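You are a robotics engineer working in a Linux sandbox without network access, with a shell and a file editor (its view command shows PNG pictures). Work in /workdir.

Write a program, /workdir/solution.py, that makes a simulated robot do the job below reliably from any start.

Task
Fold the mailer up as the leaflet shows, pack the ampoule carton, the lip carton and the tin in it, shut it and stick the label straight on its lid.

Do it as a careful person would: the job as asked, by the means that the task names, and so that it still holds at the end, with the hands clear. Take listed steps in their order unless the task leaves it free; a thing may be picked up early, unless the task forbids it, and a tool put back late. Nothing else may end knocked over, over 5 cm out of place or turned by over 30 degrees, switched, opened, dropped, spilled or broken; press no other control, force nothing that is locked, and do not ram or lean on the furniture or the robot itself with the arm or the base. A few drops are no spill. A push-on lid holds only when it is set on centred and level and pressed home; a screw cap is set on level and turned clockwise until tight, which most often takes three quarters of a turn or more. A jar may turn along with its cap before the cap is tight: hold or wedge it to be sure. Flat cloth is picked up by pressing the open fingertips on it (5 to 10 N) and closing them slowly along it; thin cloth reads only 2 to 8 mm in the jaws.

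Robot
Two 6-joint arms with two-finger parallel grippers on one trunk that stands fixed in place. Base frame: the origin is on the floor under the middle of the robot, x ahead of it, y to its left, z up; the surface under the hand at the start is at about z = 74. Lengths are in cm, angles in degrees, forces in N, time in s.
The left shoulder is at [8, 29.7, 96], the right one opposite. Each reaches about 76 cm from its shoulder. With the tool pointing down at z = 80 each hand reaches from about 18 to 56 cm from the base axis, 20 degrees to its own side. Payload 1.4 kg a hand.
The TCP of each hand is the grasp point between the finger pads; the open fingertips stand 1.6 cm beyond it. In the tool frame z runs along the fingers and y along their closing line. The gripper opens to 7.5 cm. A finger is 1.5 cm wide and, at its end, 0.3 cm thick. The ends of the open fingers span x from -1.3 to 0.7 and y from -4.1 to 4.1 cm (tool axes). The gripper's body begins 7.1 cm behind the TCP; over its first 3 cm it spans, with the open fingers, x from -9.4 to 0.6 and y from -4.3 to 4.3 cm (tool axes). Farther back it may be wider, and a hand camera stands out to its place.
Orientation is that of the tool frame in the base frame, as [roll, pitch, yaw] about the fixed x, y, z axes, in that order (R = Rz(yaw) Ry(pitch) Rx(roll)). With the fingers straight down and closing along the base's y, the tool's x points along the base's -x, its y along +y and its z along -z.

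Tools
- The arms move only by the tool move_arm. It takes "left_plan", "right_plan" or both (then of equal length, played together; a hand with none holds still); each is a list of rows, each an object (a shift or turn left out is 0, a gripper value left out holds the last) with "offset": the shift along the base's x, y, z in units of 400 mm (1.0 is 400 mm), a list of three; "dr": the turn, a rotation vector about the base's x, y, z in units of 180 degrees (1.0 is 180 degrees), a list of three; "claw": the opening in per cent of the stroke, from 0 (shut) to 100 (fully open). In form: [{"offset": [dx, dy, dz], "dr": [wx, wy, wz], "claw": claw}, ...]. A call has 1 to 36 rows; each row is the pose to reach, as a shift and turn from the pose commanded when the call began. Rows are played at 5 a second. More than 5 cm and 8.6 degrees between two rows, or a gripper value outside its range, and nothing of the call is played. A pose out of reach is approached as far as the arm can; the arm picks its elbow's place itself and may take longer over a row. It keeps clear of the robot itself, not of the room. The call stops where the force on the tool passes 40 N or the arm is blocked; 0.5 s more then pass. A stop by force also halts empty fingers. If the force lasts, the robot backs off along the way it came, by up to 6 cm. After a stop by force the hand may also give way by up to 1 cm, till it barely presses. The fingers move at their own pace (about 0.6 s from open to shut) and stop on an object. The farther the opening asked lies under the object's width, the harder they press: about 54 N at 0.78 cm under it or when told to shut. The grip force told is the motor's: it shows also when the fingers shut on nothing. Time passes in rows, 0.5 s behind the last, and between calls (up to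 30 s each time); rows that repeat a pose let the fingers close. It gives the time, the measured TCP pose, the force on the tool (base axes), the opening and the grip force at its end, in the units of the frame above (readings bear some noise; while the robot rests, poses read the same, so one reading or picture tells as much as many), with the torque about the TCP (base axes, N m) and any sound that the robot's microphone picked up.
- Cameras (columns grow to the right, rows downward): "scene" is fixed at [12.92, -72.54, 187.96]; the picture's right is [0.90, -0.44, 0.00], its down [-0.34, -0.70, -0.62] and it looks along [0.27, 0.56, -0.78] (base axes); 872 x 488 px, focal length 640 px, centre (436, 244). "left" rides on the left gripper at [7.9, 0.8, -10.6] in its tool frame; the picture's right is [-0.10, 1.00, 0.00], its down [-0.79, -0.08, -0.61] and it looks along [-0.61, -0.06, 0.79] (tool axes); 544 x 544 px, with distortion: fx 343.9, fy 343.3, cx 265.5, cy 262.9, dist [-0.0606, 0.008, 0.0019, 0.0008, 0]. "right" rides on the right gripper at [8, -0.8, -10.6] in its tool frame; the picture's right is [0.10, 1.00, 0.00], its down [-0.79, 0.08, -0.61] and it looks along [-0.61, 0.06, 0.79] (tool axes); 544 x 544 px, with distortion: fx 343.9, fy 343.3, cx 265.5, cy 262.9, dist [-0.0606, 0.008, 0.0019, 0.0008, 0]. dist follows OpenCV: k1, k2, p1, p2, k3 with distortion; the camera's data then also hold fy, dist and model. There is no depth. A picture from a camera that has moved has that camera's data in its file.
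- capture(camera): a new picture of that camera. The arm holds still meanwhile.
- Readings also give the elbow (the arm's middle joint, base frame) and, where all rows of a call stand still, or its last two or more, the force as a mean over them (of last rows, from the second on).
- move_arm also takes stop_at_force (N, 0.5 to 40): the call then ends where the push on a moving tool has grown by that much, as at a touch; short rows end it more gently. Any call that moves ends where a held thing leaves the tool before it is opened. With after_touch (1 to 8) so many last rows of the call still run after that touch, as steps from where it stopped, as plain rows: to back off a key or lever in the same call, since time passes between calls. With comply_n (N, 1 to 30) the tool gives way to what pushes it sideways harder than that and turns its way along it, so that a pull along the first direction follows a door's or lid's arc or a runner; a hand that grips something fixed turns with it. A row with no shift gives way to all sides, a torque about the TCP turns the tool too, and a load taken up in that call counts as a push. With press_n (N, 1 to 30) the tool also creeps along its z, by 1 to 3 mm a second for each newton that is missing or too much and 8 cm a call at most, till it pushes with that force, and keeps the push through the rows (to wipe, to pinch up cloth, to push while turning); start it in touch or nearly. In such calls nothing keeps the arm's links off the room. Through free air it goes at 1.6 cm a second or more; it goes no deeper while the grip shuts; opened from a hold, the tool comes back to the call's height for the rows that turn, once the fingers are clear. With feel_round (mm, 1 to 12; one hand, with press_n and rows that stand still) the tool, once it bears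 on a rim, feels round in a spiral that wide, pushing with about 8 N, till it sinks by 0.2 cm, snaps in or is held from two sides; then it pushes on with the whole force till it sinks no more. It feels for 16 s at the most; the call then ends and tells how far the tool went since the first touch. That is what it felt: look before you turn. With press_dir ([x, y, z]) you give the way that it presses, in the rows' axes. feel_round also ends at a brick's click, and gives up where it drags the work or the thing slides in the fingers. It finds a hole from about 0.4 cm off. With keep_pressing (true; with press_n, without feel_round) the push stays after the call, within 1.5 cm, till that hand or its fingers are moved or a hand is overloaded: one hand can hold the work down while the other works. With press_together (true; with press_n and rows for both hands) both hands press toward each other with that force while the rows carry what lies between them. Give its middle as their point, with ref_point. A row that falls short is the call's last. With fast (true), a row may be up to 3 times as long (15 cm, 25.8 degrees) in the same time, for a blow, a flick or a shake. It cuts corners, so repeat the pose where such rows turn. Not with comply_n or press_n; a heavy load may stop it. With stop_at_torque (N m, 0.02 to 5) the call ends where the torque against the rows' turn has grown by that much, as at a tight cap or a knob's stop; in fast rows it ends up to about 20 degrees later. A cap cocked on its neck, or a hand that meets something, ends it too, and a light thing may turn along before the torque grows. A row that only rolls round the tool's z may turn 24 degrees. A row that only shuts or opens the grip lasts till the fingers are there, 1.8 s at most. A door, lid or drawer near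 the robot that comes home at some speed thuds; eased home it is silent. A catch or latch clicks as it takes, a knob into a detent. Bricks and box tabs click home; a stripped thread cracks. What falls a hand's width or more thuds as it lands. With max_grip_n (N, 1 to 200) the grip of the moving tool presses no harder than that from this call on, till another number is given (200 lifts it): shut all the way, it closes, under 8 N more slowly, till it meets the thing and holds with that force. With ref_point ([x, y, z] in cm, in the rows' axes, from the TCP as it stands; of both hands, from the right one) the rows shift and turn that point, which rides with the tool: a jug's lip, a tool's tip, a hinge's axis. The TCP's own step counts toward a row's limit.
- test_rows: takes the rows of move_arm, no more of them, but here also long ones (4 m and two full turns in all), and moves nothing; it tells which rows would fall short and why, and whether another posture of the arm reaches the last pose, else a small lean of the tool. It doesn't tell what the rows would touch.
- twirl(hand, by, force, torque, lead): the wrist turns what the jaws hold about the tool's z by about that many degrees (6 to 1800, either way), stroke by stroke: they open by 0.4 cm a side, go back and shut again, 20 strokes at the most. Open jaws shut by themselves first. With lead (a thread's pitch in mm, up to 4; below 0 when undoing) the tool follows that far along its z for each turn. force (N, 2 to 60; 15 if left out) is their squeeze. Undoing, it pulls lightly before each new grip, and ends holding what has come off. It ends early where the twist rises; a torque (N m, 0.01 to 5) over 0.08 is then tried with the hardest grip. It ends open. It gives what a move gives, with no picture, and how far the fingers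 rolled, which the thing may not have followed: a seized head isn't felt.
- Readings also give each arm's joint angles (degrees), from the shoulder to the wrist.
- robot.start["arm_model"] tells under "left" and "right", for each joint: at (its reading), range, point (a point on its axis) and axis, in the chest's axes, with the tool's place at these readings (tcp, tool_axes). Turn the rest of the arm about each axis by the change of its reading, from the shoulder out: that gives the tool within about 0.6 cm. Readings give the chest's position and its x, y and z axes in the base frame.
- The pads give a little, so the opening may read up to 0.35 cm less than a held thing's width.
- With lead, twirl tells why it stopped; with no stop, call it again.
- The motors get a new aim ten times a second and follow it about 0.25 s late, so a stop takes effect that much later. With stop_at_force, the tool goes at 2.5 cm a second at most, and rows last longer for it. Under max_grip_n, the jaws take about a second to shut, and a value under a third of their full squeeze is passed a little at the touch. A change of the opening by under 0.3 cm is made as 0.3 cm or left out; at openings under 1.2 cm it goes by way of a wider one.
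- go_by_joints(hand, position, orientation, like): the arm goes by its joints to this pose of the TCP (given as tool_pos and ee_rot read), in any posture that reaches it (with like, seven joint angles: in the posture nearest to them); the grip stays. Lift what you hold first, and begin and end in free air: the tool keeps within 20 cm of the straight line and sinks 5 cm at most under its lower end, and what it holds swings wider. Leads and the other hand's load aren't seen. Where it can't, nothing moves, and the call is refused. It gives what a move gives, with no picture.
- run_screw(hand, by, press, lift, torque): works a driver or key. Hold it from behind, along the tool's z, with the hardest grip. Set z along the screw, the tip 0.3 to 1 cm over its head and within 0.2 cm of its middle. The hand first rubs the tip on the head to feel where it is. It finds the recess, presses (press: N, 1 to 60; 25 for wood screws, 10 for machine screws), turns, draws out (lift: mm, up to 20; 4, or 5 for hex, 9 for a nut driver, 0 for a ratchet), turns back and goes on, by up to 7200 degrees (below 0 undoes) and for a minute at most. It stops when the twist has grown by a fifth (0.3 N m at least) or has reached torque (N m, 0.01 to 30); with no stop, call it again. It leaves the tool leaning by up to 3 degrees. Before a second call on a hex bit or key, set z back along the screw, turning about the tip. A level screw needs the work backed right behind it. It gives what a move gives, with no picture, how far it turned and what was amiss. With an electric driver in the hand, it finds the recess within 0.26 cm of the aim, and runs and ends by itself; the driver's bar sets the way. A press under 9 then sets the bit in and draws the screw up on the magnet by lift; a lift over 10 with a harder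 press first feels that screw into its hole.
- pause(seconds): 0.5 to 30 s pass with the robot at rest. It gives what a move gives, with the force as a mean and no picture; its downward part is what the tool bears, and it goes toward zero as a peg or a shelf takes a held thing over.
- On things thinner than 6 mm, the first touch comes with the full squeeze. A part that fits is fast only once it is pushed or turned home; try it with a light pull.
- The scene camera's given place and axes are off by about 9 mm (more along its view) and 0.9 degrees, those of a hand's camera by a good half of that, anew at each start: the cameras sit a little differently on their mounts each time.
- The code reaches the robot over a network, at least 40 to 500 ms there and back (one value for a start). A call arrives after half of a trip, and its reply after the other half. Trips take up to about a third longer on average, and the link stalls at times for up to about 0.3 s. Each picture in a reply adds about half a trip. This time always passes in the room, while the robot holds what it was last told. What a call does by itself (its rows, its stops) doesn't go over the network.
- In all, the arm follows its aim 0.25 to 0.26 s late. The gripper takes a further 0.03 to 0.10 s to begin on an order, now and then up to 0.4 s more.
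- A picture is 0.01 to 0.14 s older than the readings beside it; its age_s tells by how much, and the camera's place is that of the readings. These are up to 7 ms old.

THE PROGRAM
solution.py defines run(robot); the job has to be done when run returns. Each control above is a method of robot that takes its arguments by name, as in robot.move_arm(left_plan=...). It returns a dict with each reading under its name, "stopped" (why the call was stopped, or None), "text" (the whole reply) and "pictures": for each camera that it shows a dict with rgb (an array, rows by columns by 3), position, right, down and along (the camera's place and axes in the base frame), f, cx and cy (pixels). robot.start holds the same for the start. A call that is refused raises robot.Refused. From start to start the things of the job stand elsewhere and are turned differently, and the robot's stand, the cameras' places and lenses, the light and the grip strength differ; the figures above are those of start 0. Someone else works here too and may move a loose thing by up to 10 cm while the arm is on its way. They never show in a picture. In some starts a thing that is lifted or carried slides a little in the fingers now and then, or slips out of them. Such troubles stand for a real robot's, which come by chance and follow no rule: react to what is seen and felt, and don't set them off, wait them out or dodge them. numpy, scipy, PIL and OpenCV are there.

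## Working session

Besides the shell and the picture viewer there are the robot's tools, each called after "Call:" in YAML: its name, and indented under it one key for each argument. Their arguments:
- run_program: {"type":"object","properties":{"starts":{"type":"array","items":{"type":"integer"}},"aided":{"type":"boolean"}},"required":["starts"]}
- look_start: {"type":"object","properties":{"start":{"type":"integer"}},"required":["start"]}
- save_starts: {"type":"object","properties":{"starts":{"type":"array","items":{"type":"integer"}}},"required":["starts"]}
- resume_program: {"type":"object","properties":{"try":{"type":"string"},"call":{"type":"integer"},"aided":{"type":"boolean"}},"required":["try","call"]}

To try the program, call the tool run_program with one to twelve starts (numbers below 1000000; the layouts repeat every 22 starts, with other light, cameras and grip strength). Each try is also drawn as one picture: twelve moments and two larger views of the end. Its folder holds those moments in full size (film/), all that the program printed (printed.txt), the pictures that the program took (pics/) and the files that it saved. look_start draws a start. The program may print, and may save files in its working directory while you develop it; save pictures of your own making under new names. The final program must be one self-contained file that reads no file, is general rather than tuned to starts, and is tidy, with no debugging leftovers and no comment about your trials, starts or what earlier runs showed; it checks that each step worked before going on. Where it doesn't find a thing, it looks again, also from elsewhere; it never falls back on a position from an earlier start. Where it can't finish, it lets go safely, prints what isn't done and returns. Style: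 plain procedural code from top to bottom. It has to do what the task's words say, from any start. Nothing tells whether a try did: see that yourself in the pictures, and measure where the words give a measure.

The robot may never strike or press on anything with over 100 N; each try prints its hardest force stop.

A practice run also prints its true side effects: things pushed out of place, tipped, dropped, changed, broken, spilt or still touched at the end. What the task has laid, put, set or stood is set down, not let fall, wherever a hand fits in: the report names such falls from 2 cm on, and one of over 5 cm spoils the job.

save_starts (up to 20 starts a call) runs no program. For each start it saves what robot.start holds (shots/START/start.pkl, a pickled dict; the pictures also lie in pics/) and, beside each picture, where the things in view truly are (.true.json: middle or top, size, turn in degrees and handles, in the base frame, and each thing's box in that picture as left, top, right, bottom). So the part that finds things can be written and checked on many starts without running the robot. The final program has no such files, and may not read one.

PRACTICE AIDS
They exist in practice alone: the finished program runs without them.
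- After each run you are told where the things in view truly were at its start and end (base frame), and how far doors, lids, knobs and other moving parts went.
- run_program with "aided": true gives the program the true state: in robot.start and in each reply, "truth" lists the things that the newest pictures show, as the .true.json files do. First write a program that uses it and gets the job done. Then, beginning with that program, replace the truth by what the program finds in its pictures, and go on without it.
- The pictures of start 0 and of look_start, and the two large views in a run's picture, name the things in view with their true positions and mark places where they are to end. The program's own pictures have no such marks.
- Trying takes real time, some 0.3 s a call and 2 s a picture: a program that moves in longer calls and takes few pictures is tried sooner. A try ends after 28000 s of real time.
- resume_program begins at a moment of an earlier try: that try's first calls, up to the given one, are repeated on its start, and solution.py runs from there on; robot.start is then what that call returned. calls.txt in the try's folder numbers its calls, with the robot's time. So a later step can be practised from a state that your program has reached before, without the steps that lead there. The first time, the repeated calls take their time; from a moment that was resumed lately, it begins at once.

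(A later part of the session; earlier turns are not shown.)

Call:
run_program:
  starts: [9]
  aided: true

```text
start 9: the program ran to its end; ended at 517 s after 315 calls; force stops 1, the hardest at 40 N; side effects: none; picture: runs/066_start9/film.png
truly, at the start (base frame, cm): mailer middle [32.8, 0.9, 74.1], turned -99.0 degrees; ampoule carton middle [49.1, 32.3, 75.2], turned -93.0 degrees; mailer inside top [33.2, 0.8, 74.3], turned -99.0 degrees; lip carton middle [31.2, 33.9, 75.2], turned -93.0 degrees; tin middle [38.4, 33.3, 75.2], turned -95.0 degrees; label middle [42.1, -36.4, 81.5], turned -92.0 degrees; mailer front wall middle [23.9, 2.2, 74.1], turned to 0.0 degrees (shut 90.0, open 0.0); mailer right front ear middle [22.1, -10.1, 74.1], turned to -0.0 degrees (shut 90.0, open 0.0); mailer right outer wall middle [30.7, -12.7, 74.1], turned to -0.0 degrees (shut 90.0, open 0.0); mailer left inner wall middle [36.0, 21.8, 74.1], turned to 0.0 degrees (shut 90.0, open 0.0); mailer left wall top middle [35.5, 18.1, 74.1], turned to 0.0 degrees (shut 90.0, open 0.0); mailer left outer wall middle [34.9, 14.4, 74.1], turned to -0.0 degrees (shut 90.0, open 0.0); mailer left front ear middle [25.9, 14.6, 74.1], turned to -0.0 degrees (shut 90.0, open 0.0); mailer back wall middle [41.7, -0.5, 74.1], turned to -0.0 degrees (shut 90.0, open 0.0); mailer right wall top middle [30.1, -16.4, 74.1], turned to 0.0 degrees (shut 90.0, open 0.0); mailer right back ear middle [39.7, -12.9, 74.1], turned to 0.0 degrees (shut 90.0, open 0.0)
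truly, at the end (base frame, cm): mailer middle [27.0, -1.6, 74.2], turned -101.0 degrees; ampoule carton middle [49.1, 32.3, 75.2], turned -93.0 degrees; lip carton middle [31.2, 33.9, 75.2], turned -93.0 degrees; tin middle [38.4, 33.3, 75.2], turned -95.0 degrees; label middle [42.1, -36.4, 81.5], turned -92.0 degrees; mailer right back ear middle [31.5, -13.1, 78.2], turned to 79.7 degrees (shut 90.0, open 0.0); mailer right outer wall middle [24.5, -15.1, 74.2], turned to 0.1 degrees (shut 90.0, open 0.0); mailer right wall top middle [23.8, -18.8, 74.2], turned to -0.1 degrees (shut 90.0, open 0.0); mailer right front ear middle [22.1, -10.9, 77.4], turned to 89.5 degrees (shut 90.0, open 0.0); mailer right inner wall middle [23.2, -22.4, 74.2], turned to -0.1 degrees (shut 90.0, open 0.0); mailer right lid wing middle [39.6, -15.9, 82.2], turned to 0.1 degrees (shut 90.0, open 0.0); mailer back wall middle [35.1, -3.1, 76.4], turned to 41.4 degrees (shut 90.0, open 0.0); mailer front wall middle [21.4, -0.6, 77.5], turned to 89.6 degrees (shut 90.0, open 0.0); mailer lid middle [41.7, -4.3, 82.2], turned to -1.1 degrees (shut 90.0, open 0.0); mailer left back ear middle [35.3, 7.4, 78.2], turned to 80.4 degrees (shut 90.0, open 0.0); mailer left front ear middle [25.7, 8.8, 77.4], turned to 89.5 degrees (shut 90.0, open 0.0)
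truly, parts that move: mailer front wall turns from 90 (shut) to 0 (open) degrees: 0 at the start, 0 to 161.9 on the way, 89.6 at the end; mailer right front ear turns from 90 (shut) to 0 (open) degrees: -0 at the start, -78.8 to 172 on the way, 89.5 at the end; mailer right outer wall turns from 90 (shut) to 0 (open) degrees: -0 at the start, -0 to 1.6 on the way, 0.1 at the end; mailer left inner wall turns from 90 (shut) to 0 (open) degrees: 0 at the start, 0 to 119.2 on the way, 67.5 at the end; mailer left wall top turns from 90 (shut) to 0 (open) degrees: 0 at the start, 0 to 70.1 on the way, 35.1 at the end; mailer left outer wall turns from 90 (shut) to 0 (open) degrees: -0 at the start, -0 to 90.4 on the way, 89.6 at the end; mailer left front ear turns from 90 (shut) to 0 (open) degrees: -0 at the start, -78.8 to 172 on the way, 89.5 at the end; mailer back wall turns from 90 (shut) to 0 (open) degrees: -0 at the start, -0.1 to 85.7 on the way, 41.4 at the end
Trying again, as a hand was stopped on its way.
Trying again, as the right hand cannot reach a place.
Trying again, as the tabs of the left wall did not click home.
```

```bash
cd /workdir; dev/lg - '^==|fit|PRINT|FAIL|TEXT|floor|DONE' | cut -c1-130
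```

```text
runs/066_start9
   fit r ok sh 0.68 st 0.01 n1072 cam 2.5 6.1 M 34.9 0.7 262 (d 2.1 -0.2 1.4)
   fit l ok sh 0.73 st 0.01 n984 cam 1.5 3.4 M 34.5 1.0 -98 (d 1.7 0.1 0.7)
   fit l ok sh 0.72 st 0.01 n759 cam 0.1 0.3 M 34.4 1.0 -98 (d 1.6 0.1 0.8)
   fit r ok sh 0.77 st 0.00 n717 cam 0.2 0.9 M 34.5 1.0 -98 (d 1.7 0.1 1.3)
   fit l ok sh 0.73 st 0.04 n554 cam 0.3 0.9 M 34.1 1.3 -98 (d 1.3 0.4 1.1)
   fit r ok sh 0.78 st 0.00 n442 cam 0.2 0.6 M 33.8 1.3 -99 (d 1.0 0.4 0.4)
== survey t=18.7
== 012_fold_front_wall t=18.7
   fit r ok sh 0.70 st 0.01 n928 cam 0.0 0.2 M 36.5 -0.8 -93 (d 1.1 0.2 -0.3)
   fit l ok sh 0.72 st 0.01 n749 cam 0.0 0.2 M 36.5 -0.7 -93 (d 1.1 0.3 0.0)
   fit l ok sh 0.54 st 0.00 n656 cam 0.3 0.3 M 36.6 -1.2 -93 (d 1.2 -0.2 -0.2)
   fit r ok sh 0.58 st 0.02 n757 cam 0.1 0.2 M 37.1 -0.7 -93 (d 1.7 0.4 -0.1)
floor 0.18 edge 0.10
   fit r ok sh 0.67 st 0.01 n493 cam 0.1 0.2 M 37.1 -0.4 -93 (d 1.7 0.7 0.3) fw:1/0
   fit r ok sh 0.59 st 0.02 n862 cam 0.0 0.2 M 37.1 -0.6 -93 (d 1.7 0.5 0.2)
floor 0.20 edge -0.03
   fit r ok sh 0.67 st 0.01 n476 cam 0.0 0.1 M 37.1 -0.4 -93 (d 1.7 0.6 0.4) fw:-0/-0
   fit r ok sh 0.58 st 0.02 n928 cam 0.0 0.1 M 37.1 -0.6 -93 (d 1.7 0.4 0.2)
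floor 0.20 edge -0.01
   fit r ok sh 0.74 st 0.01 n432 cam 0.0 0.1 M 37.3 -0.4 -92 (d 1.7 0.7 0.4) fw:37/37
   fit r ok sh 0.55 st 0.01 n829 cam 0.0 0.1 M 37.4 -0.5 -92 (d 1.8 0.6 0.0) fw:89/89 lfe:-38/-40 rfe:-39/-40
== 086_fold_front_ear_right t=136.6
   fit l ok sh 0.72 st 0.01 n491 cam 0.0 0.2 M 37.0 -1.2 -92 (d 1.4 -0.1 0.4)
   fit r ok sh 0.68 st 0.02 n544 cam 0.0 0.2 M 36.8 -0.9 -91 (d 1.3 0.2 0.7)
   TEXT stopped in row 4 (right hand): the force on the tool passed its limit at 40 [] [0.5, -0.2, 0.5] [-0.9, -1.4, 1.9]
PRINT Trying again, as a hand was stopped on its way.
   fit l ok sh 0.65 st 0.01 n1095 cam 0.0 0.0 M 37.2 -0.7 -91 (d 1.3 0.1 0.0) fw:85/85 rfe:-37/-36
   fit r ok sh 0.67 st 0.00 n1093 cam 0.1 0.3 M 37.1 -0.4 -91 (d 1.2 0.4 -0.0) fw:85/85 rfe:-37/-36
   fit r ok sh 0.69 st 0.01 n930 cam 0.1 0.1 M 37.2 -0.5 -91 (d 1.3 0.3 0.1) fw:86/85 rfe:-36/-36
   fit l ok sh 0.76 st 0.01 n827 cam 0.0 0.1 M 37.2 -0.5 -91 (d 1.3 0.3 -0.1) fw:86/85 rfe:-36/-36
   fit r ok sh 0.80 st 0.01 n473 cam 0.1 0.2 M 37.1 -0.6 -91 (d 1.2 0.2 -0.4) fw:86/85 rfe:-36/-36
   fit l ok sh 0.82 st 0.02 n468 cam 0.1 0.3 M 37.0 -0.4 -91 (d 1.1 0.4 -0.1) fw:86/85 rfe:-36/-36
== 109_fold_front_ear_right t=176.5
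   fit l ok sh 0.74 st 0.01 n461 cam 0.1 0.2 M 37.1 -0.8 -91 (d 1.2 -0.0 -0.1)
   fit r ok sh 0.67 st 0.01 n528 cam 0.0 0.1 M 36.5 -0.6 -91 (d 1.2 0.3 0.1)
   fit r ok sh 0.62 st 0.02 n835 cam 0.0 0.1 M 36.8 -0.6 -90 (d 1.3 0.2 0.6) rfe:95/93
== 134_fold_front_ear_left t=211.4
   fit r ok sh 0.60 st 0.01 n684 cam 0.0 0.1 M 37.0 -0.3 -91 (d 1.3 0.8 0.3)
   fit l ok sh 0.76 st 0.01 n411 cam 0.0 0.0 M 36.5 -0.5 -91 (d 1.1 0.6 0.3)
   fit l ok sh 0.58 st 0.01 n821 cam 0.1 0.1 M 36.8 -0.6 -91 (d 1.3 0.5 0.6) lfe:95/93
== 159_lay_straight t=242.7
== 159_lift_side_flap_left t=242.7
   fit r ok sh 0.53 st 0.01 n1961 cam 0.1 0.3 M 37.2 -0.2 -91 (d 1.7 0.7 -0.3)
   fit l ok sh 0.62 st 0.02 n644 cam 0.1 0.1 M 36.9 -0.3 -91 (d 1.4 0.6 0.1)
floor -0.11 edge -0.64
   fit l ok sh 0.65 st 0.03 n575 cam 0.1 0.1 M 36.7 -0.5 -91 (d 1.2 0.4 -0.1) liw:7/4
floor -0.10 edge -0.40
   fit l ok sh 0.62 st 0.03 n565 cam 0.0 0.0 M 36.8 -0.5 -91 (d 1.3 0.4 -0.1) liw:18/9
   fit l ok sh 0.61 st 0.01 n822 cam 0.0 0.1 M 36.8 -0.5 -91 (d 1.3 0.4 0.2) low:0/7 lwT:17/10 liw:4/10
== 181_fold_back_ear_left t=282.2
   fit r ok sh 0.62 st 0.01 n1199 cam 0.1 0.2 M 37.0 -0.2 -91 (d 1.5 0.7 -0.1)
   fit l ok sh 0.56 st 0.01 n912 cam 0.1 0.1 M 37.0 -0.3 -91 (d 1.5 0.6 -0.1)
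floor -0.01 edge -0.62
   fit l ok sh 0.62 st 0.01 n768 cam 0.1 0.0 M 36.9 -0.6 -91 (d 1.4 0.3 -0.3) lbe:14/16
   fit l ok sh 0.57 st 0.00 n754 cam 0.0 0.1 M 37.1 -0.6 -91 (d 1.6 0.3 -0.1) lbe:101/96
== 198_fold_back_ear_right t=312.2
   fit l ok sh 0.53 st 0.00 n1340 cam 0.0 0.1 M 36.9 -0.8 -91 (d 1.4 0.1 -0.3)
   fit r ok sh 0.64 st 0.01 n786 cam 0.1 0.0 M 37.0 -0.6 -91 (d 1.5 0.3 -0.1)
floor -0.05 edge -0.60
   fit r ok sh 0.63 st 0.01 n733 cam 0.0 0.0 M 36.9 -0.3 -91 (d 1.4 0.6 0.4) rbe:19/22
   fit r ok sh 0.56 st 0.01 n820 cam 0.0 0.1 M 37.0 -0.4 -91 (d 1.5 0.5 0.2) rbe:97/96
== 215_roll_left_side t=342.5
   fit l ok sh 0.56 st 0.01 n1305 cam 0.0 0.1 M 37.1 -0.6 -91 (d 1.6 0.3 0.1)
   fit r ok sh 0.59 st 0.00 n653 cam 0.0 0.1 M 38.0 -0.1 -91 (d 2.5 0.8 -0.0) bw:-0/0
PRINT Trying again, as the right hand cannot reach a place.
   fit l ok sh 0.54 st 0.01 n1072 cam 0.0 0.0 M 34.7 0.7 271 (d 1.2 0.4 0.1) bw:-1/-0 rbe:94/96
   fit r ok sh 0.53 st 0.01 n1010 cam 0.1 0.2 M 34.6 0.8 -89 (d 1.1 0.5 -0.0) bw:-1/-0 rbe:99/96
   fit r ok sh 0.63 st 0.01 n962 cam 0.1 0.1 M 34.7 0.7 -89 (d 1.2 0.4 0.1) bw:-2/-0 rbe:97/96
   fit l ok sh 0.63 st 0.00 n864 cam 0.0 0.0 M 34.7 0.7 -89 (d 1.2 0.4 0.0) bw:-1/-0 rbe:94/96
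   fit r ok sh 0.62 st 0.01 n649 cam 0.0 0.2 M 34.6 0.7 -89 (d 1.1 0.4 -0.1) bw:-1/-0 rbe:102/96
   fit l ok sh 0.62 st 0.02 n595 cam 0.0 0.1 M 34.5 0.8 -89 (d 1.0 0.5 -0.1) bw:-1/-0 rbe:102/96
== 240_roll_left_side t=381.6
   fit l ok sh 0.60 st 0.01 n1443 cam 0.1 0.1 M 35.0 0.5 -89 (d 1.5 0.2 0.2)
   fit r ok sh 0.60 st 0.00 n647 cam 0.0 0.1 M 35.5 1.0 -89 (d 2.0 0.7 -0.1) bw:-1/-0
   fit r ok sh 0.39 st 0.01 n565 cam 0.1 0.0 M 33.6 0.1 -89 (d -0.0 -0.1 0.2) bw:18/25
   fit l ok sh 0.39 st 0.03 n1010 cam 0.2 0.6 M 33.9 0.1 -93 (d 1.1 0.4 1.0) bw:86/86 lfe:78/86 lbe:102/96
   TEXT stopped in row 28 (left hand): the held thing left the tool; the commanded  [] [0.8, -0.9, -0.5] [1.1, 1.1, 0.1]
   TEXT  ["left hand out of reach, approached as far as the arm can: row 1 (row 1: the arm would meet the robot's body; short by 0
   TEXT  ["left hand out of reach, approached as far as the arm can: row 1 (row 1: the arm would meet the robot's body; short by 0
   TEXT  ["left hand out of reach, approached as far as the arm can: row 1 (row 1: the arm would meet the robot's body; short by 0
   TEXT  ["left hand out of reach, approached as far as the arm can: row 1 (row 1: the arm would meet the robot's body; short by 0
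PRINT Trying again, as the tabs of the left wall did not click home.
   TEXT  ["right hand out of reach, approached as far as the arm can: row 3 (row 3: the arm would meet the robot's body; short by 
   TEXT  ["right hand out of reach, approached as far as the arm can: row 1 (row 1: the arm would meet the robot's body; short by 
   TEXT  ["right hand out of reach, approached as far as the arm can: row 1 (row 1: the arm would meet the robot's body; short by 
FAILED a hand was stopped on its way
Trying again, as a hand was stopped on its way.
Trying again, as the right hand cannot reach a place.
Trying again, as the tabs of the left wall did not click home.
```

```bash
cd /workdir; ls -l --time-style=full-iso runs/066_start9 | awk '{print $7,$9}' | cut -c1-8,19-; ls -l --time-style=full-iso runs/066_start9/pics/*.png | awk '{print substr($7,1,8)}' | uniq -c | head -5; ls -ld --time-style=full-iso runs/06[2-5]*/log.txt runs/06[2-5]*/film.png | awk '{print substr($7,1,8),$9}'; sed -n '1,12p;200,206p' runs/066_start9/calls.txt | cut -c1-120
```

```text
 
00:00:00 calls.txt
01:03:20 cp_012_fold_front_wall.pkl
01:06:32 cp_086_fold_front_ear_right.pkl
01:07:34 cp_109_fold_front_ear_right.pkl
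01:08:46 cp_134_fold_front_ear_left.pkl
01:10:19 cp_159_lay_straight.pkl
01:10:19 cp_159_lift_side_flap_left.pkl
01:11:33 cp_181_fold_back_ear_left.pkl
01:12:35 cp_198_fold_back_ear_right.pkl
01:13:38 cp_215_roll_left_side.pkl
01:14:47 cp_240_roll_left_side.pkl
01:03:20 cp_survey.pkl
01:20:24 film
00:00:00 film.png
01:20:04 log.txt
01:16:35 looks.pkl
01:16:35 pics
01:19:47 printed.txt
01:02:50 solution.py
     58 00:00:00
00:00:00 runs/062_start1/film.png
00:27:47 runs/062_start1/log.txt
00:00:00 runs/063_start19/film.png
00:43:07 runs/063_start19/log.txt
00:00:00 runs/063_start8/film.png
00:43:23 runs/063_start8/log.txt
00:00:00 runs/063_start9/film.png
00:43:31 runs/063_start9/log.txt
00:00:00 runs/064_start9/film.png
00:00:00 runs/065_start9/film.png
00:55:34 runs/065_start9/log.txt
1 1.6 s move_arm
2 4.7 s move_arm
3 4.8 s capture
4 5.0 s capture
5 7.4 s move_arm
6 9.7 s move_arm
7 9.8 s capture
8 10.1 s capture
9 14.5 s move_arm
10 18.7 s move_arm
11 18.9 s capture
12 19.1 s capture
200 316.1 s move_arm
201 316.3 s capture
202 317.9 s move_arm
203 320.1 s move_arm
204 321.5 s move_arm
205 321.6 s capture
206 323.8 s move_arm
```

```bash
cd /workdir; awk '/== 240/{f=1} f' runs/066*/log.txt | grep -v 'fit ' | cut -c1-170 | head -42;  awk '/== 086/{f=1} /== 109/{f=0} f' runs/066*/log.txt | grep -v 'fit ' | cut -c1-150 | head -12
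```

```text
== 240_roll_left_side t=381.6
  choose hold_down l {'place': (3, -1), 'lean': 20, 'forward': 10, 'yaw': 50} cost 3.6 margin 25 q3 124 strain 5 room 0.6 (0.9s) cloud 0.6 ball 29 row 4/6 at [-6. -7.  7.
#243 cap l 33.5,0.3,-89 t0 fw:78 lbe:96 lfe:86 rbe:96 rfe:92
#244 hold_down l tip 2.9 -0.9 2.3 err -0.1 0.1 0.0 F -1 1 2 g0.0 | 33.5,0.3,-89 t0 fw:78 lbe:96 lfe:86 lwT:10 rbe:96 rfe:92
#245 hold_down l tip 3.1 -1.2 0.3 err 0.1 -0.2 -0.1 F 2 -4 11 g0.0 | 33.5,0.3,-89 t0 fw:78 lbe:96 lfe:86 lwT:10 rbe:96 rfe:92
#246 raise_back_wall r tip 10.2 10.8 8.8 err 0.0 -0.0 0.0 F 3 -10 -1 g4.0 | 33.5,0.3,-89 t0 fw:78 lbe:96 lfe:86 lwT:10 rbe:96 rfe:92
#247 cap r 33.5,0.3,-89 t0 fw:78 lbe:96 lfe:86 lwT:10 rbe:96 rfe:92
#248 raise_back_wall r tip 10.6 9.9 1.4 err 0.4 -0.6 -0.4 F 5 -10 1 g4.0 | 33.5,0.3,-89 t0 fw:78 lbe:96 lfe:86 rbe:96 rfe:92
#249 pinch r tip 10.1 10.3 1.5 err -0.1 -0.3 -0.3 F 1 -3 2 g0.18 | 33.5,0.2,-90 t0 fw:78 lbe:96 lfe:86 rbe:90 rfe:92
#250 raise_back_wall r tip 10.2 6.1 5.2 err -0.0 -0.2 -0.1 F 1 -1 7 g0.18 | 33.6,0.2,-89 t0 bw:64 fw:78 lbe:96 lfe:86 rbe:90 rfe:92
#251 raise_back_wall r tip 10.3 9.0 3.7 err 0.1 -0.1 -0.3 F 2 -4 0 g0.18 | 33.6,0.2,-89 t0 bw:29 fw:81 lbe:96 lfe:86 rbe:90 rfe:92
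#252 raise_back_wall r tip 10.2 9.1 3.7 err 0.0 -0.0 -0.3 F 2 -4 0 g4.0 | 33.6,0.2,-89 t0 bw:25 fw:81 lbe:96 lfe:86 rbe:90 rfe:92
#253 raise_back_wall r tip 10.4 5.9 10.4 err 0.2 0.2 0.2 F -3 6 -0 g4.0 | 33.6,0.2,-89 t0 bw:25 fw:81 lbe:96 lfe:86 lwT:10 rbe:90 rfe:92
#254 raise_back_wall r tip 10.5 8.7 10.7 err 0.3 -0.2 -0.0 F 2 -7 0 g4.0 | 33.6,0.2,-89 t0 bw:25 fw:81 lbe:96 lfe:86 lwT:10 rbe:90 rfe:92
#255 cap r 33.6,0.2,-89 t0 bw:25 fw:81 lbe:96 lfe:86 lwT:10 rbe:90 rfe:92
#256 raise_back_wall r tip 10.2 9.5 2.9 err 0.0 0.1 -0.4 F 2 -6 2 g4.0 | 33.6,0.2,-89 t0 bw:25 fw:81 lbe:96 lfe:86 rbe:90 rfe:92
#257 pinch r tip 9.8 9.4 2.7 err -0.4 0.1 -0.5 F -0 -1 1 g0.22 | 33.7,0.0,-90 t0 bw:23 fw:81 lbe:96 lfe:86 rbe:88 rfe:92
#258 raise_back_wall r tip 10.4 3.9 3.9 err 0.2 -0.3 -0.8 F -0 2 4 g0.22 | 32.9,-0.4,-95 t3 bw:86 fw:81 lbe:96 lfe:86 rbe:84 rfe:92
#260 roll_left_side r tip 10.4 3.9 4.0 err 0.2 -0.3 -0.7 F 1 1 14 g0.22 | 32.9,-0.3,-94 t3 bw:86 fw:81 lbe:96 lfe:86 rbe:84 rfe:92
  choose roll_side l {'forward': 20} cost 14.5 margin 19 q3 128 strain 0 room 0.0 (0.0s) cloud 0.0 ball 44 row 3/21 at [-28.  -1.   2.] table 4.3 beam 0.6 arm 9.8
  TRAVEL left roll_side room -0.5 margin 25 cloud 1.9 ball 22 row 0/12 at [-9.  7. 20.] table 10.7 beam 0.6 arm 0.5
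#262 cap l 32.8,-0.3,-94 t3 bw:86 liw:10 lwT:10 rbe:85 rfe:92
#263 roll_side l tip 22.5 -0.2 1.2 err 0.2 0.5 0.2 F 4 2 -2 g0.0 | 32.8,-0.3,-94 t3 bw:86 liw:13 lwT:13 rbe:85 rfe:93
   TEXT stopped in row 28 (left hand): the held thing left the tool; the commanded  [] [0.8, -0.9, -0.5] [1.1, 1.1, 0.1]
#265 roll_side l tip 8.7 -0.1 3.8 err 0.0 0.6 0.3 F 2 1 4 g3.66 | 33.2,-0.4,-97 t2 lbe:89 lfe:89 liw:81 low:88 lwT:63 rbe:82 rfe:90
#266 seat_tabs l tip 10.1 -0.9 0.8 err 0.2 -0.9 -0.6 F -4 3 -0 g0.85 | 33.0,-0.3,-96 t2 lbe:90 lfe:90 liw:112 low:90 lwT:68 rbe:82 rfe:91
#267 seat_tabs l tip 9.8 -0.6 3.2 err 0.1 -0.6 -0.1 F 1 -0 -4 g1.52 | 32.8,-0.2,-96 t2 lbe:90 lfe:90 liw:110 low:90 lwT:62 rbe:83 rfe:92
#268 seat_tabs l tip 10.0 -0.7 3.3 err 0.3 -0.7 -0.0 F 0 1 0 g0.85 | 32.8,-0.2,-95 t2 lbe:90 lfe:90 liw:115 low:90 lwT:65 rbe:83 rfe:92
#269 seat_tabs l tip 10.3 -0.9 2.9 err 0.3 -0.9 -0.4 F -2 1 13 g0.85 | 32.7,-0.2,-95 t2 lbe:90 lfe:90 liw:115 low:90 lwT:65 rbe:83 rfe:91
#270 seat_tabs l tip 10.3 -0.9 2.9 err 0.4 -0.9 -0.4 F -2 -1 16 g0.85 | 32.7,-0.2,-95 t2 lbe:90 lfe:90 liw:115 low:90 lwT:65 rbe:83 rfe:91
#271 seat_tabs l tip 10.4 -0.9 2.9 err 0.4 -0.9 -0.4 F -2 0 19 g0.85 | 32.7,-0.2,-95 t2 lbe:90 lfe:90 liw:115 low:90 lwT:65 rbe:82 rfe:91
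#272 seat_tabs l tip 10.4 -1.1 2.8 err 0.5 -1.1 -0.5 F -1 -1 21 g0.85 | 32.7,-0.2,-95 t1 lbe:90 lfe:90 liw:115 low:90 lwT:65 rbe:82 rfe:91
   TEXT  ["left hand out of reach, approached as far as the arm can: row 1 (row 1: the arm would meet the robot's body; short by 0.8 cm and 2.0 degrees)"] [-0.6, -1.4, 21
#273 seat_tabs l tip 10.4 -1.0 2.8 err 0.4 -1.0 -0.5 F -1 -1 22 g0.85 | 32.7,-0.2,-95 t1 lbe:90 lfe:90 liw:115 low:90 lwT:65 rbe:82 rfe:91
   TEXT  ["left hand out of reach, approached as far as the arm can: row 1 (row 1: the arm would meet the robot's body; short by 0.9 cm and 2.0 degrees)"] [-0.8, -1.9, 22
#274 seat_tabs l tip 10.4 -1.0 2.8 err 0.4 -1.0 -0.5 F -2 -1 22 g0.85 | 32.6,-0.2,-95 t1 lbe:90 lfe:90 liw:115 low:90 lwT:65 rbe:82 rfe:91
   TEXT  ["left hand out of reach, approached as far as the arm can: row 1 (row 1: the arm would meet the robot's body; short by 0.9 cm and 2.0 degrees)"] [-0.5, -0.2, 20
#275 seat_tabs l tip 10.4 -1.0 2.8 err 0.4 -1.0 -0.5 F -0 -0 21 g0.85 | 32.6,-0.2,-95 t1 lbe:90 lfe:90 liw:115 low:90 lwT:65 rbe:82 rfe:91
#276 seat_tabs l tip 10.2 -0.7 2.9 err 0.2 -0.7 -0.1 F 0 -6 2 g0.85 | 32.6,-0.2,-95 t1 lbe:90 lfe:90 liw:115 low:90 lwT:64 rbe:82 rfe:91
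#277 seat_tabs l tip 10.0 0.7 1.7 err -0.0 0.7 0.3 F -1 2 0 g0.85 | 32.7,-0.2,-96 t1 lbe:90 lfe:90 liw:117 low:90 lwT:62 rbe:82 rfe:91
#278 seat_tabs l tip 9.5 0.9 3.8 err -0.2 0.9 0.5 F 2 -1 -4 g1.52 | 32.6,-0.2,-96 t1 lbe:90 lfe:90 liw:113 low:90 lwT:58 rbe:83 rfe:92
#279 seat_tabs l tip 9.7 1.0 3.8 err 0.1 1.0 0.5 F 2 -0 -4 g0.85 | 32.6,-0.2,-96 t1 lbe:90 lfe:90 liw:118 low:90 lwT:62 rbe:83 rfe:92
== 086_fold_front_ear_right t=136.6
#89 cap l 35.6,-1.1,-92 t0 fw:89 lfe:-40 rfe:-40
#90 hold_front_wall l tip 3.9 -6.1 4.2 err 0.4 -0.2 -0.3 F 1 1 2 g3.0 | 35.6,-1.1,-92 t0 fw:89 lfe:-40 rfe:-40
#91 pinch l tip 3.9 -6.1 4.2 err 0.4 -0.2 -0.3 F 0 0 2 g0.26 | 35.5,-1.1,-92 t0 fw:86 lfe:-40 rfe:-40
#92 hold_front_wall l tip 4.2 -6.2 4.1 err 0.7 -0.3 -0.4 F 3 -1 15 g0.26 | 35.5,-1.1,-92 t0 fw:86 lfe:-40 rfe:-40
#93 cap r 35.5,-1.1,-92 t0 fw:86 lfe:-40 rfe:-40
   TEXT stopped in row 4 (right hand): the force on the tool passed its limit at 40 [] [0.5, -0.2, 0.5] [-0.9, -1.4, 1.9]
#94 pinch_fold r tip 13.0 -11.8 4.6 err 1.4 -0.3 2.2 F 1 -1 2 g4.62 | 35.5,-1.1,-92 t0 fw:85 lfe:-40 rfe:-41
PRINT Trying again, as a hand was stopped on its way.
#95 back_off l tip 3.7 -5.8 4.2 err 0.0 0.0 -0.0 F -1 0 -0 g2.04 | 35.9,-0.8,-91 t0 fw:85 lfe:-40 rfe:-36
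#95 back_off r tip 13.0 -11.8 4.6 err 0.0 -0.1 -0.0 F -1 -1 2 g6.4 | 35.9,-0.8,-91 t0 fw:85 lfe:-40 rfe:-36
#96 back_off l tip 7.6 -6.4 15.5 err 0.2 -0.1 0.1 F -0 -1 -2 g2.04 | 35.9,-0.8,-91 t0 fw:85 lfe:-40 rfe:-36
```

```bash
cd /workdir; ls; wc -l src/* dev/*
```

```text
dev
old
pics
runs
shots
solution.py
src
start0
v
   303 src/10_arm.py
   247 src/20_mailer.py
   250 src/30_vision.py
   230 src/35_look.py
   346 src/40_fold.py
   145 src/45_walls.py
    73 src/50_pack.py
   102 src/55_lid.py
    80 src/60_label.py
    74 src/70_run.py
   144 dev/aid.py
    24 dev/all.py
    34 dev/base.py
     7 dev/box.py
    26 dev/coll.py
    19 dev/coll0.py
    27 dev/e2.py
    56 dev/e3.py
    32 dev/e_lift.py
    74 dev/exp.py
    38 dev/kin.py
     3 dev/lg
    16 dev/mk
    12 dev/p1.py
    15 dev/p2.py
    12 dev/p3.py
    15 dev/p4.py
     1 dev/probes.py
     9 dev/s1.py
    14 dev/sheet.py
    13 dev/t1.py
     6 dev/t10.py
    24 dev/t11.py
    29 dev/t2.py
    17 dev/t3.py
    21 dev/t4.py
    33 dev/t5.py
    48 dev/t6.py
     8 dev/t7.py
    26 dev/t8.py
    16 dev/t9.py
     6 dev/truthlook.py
    49 dev/vis.py
  2724 total
```

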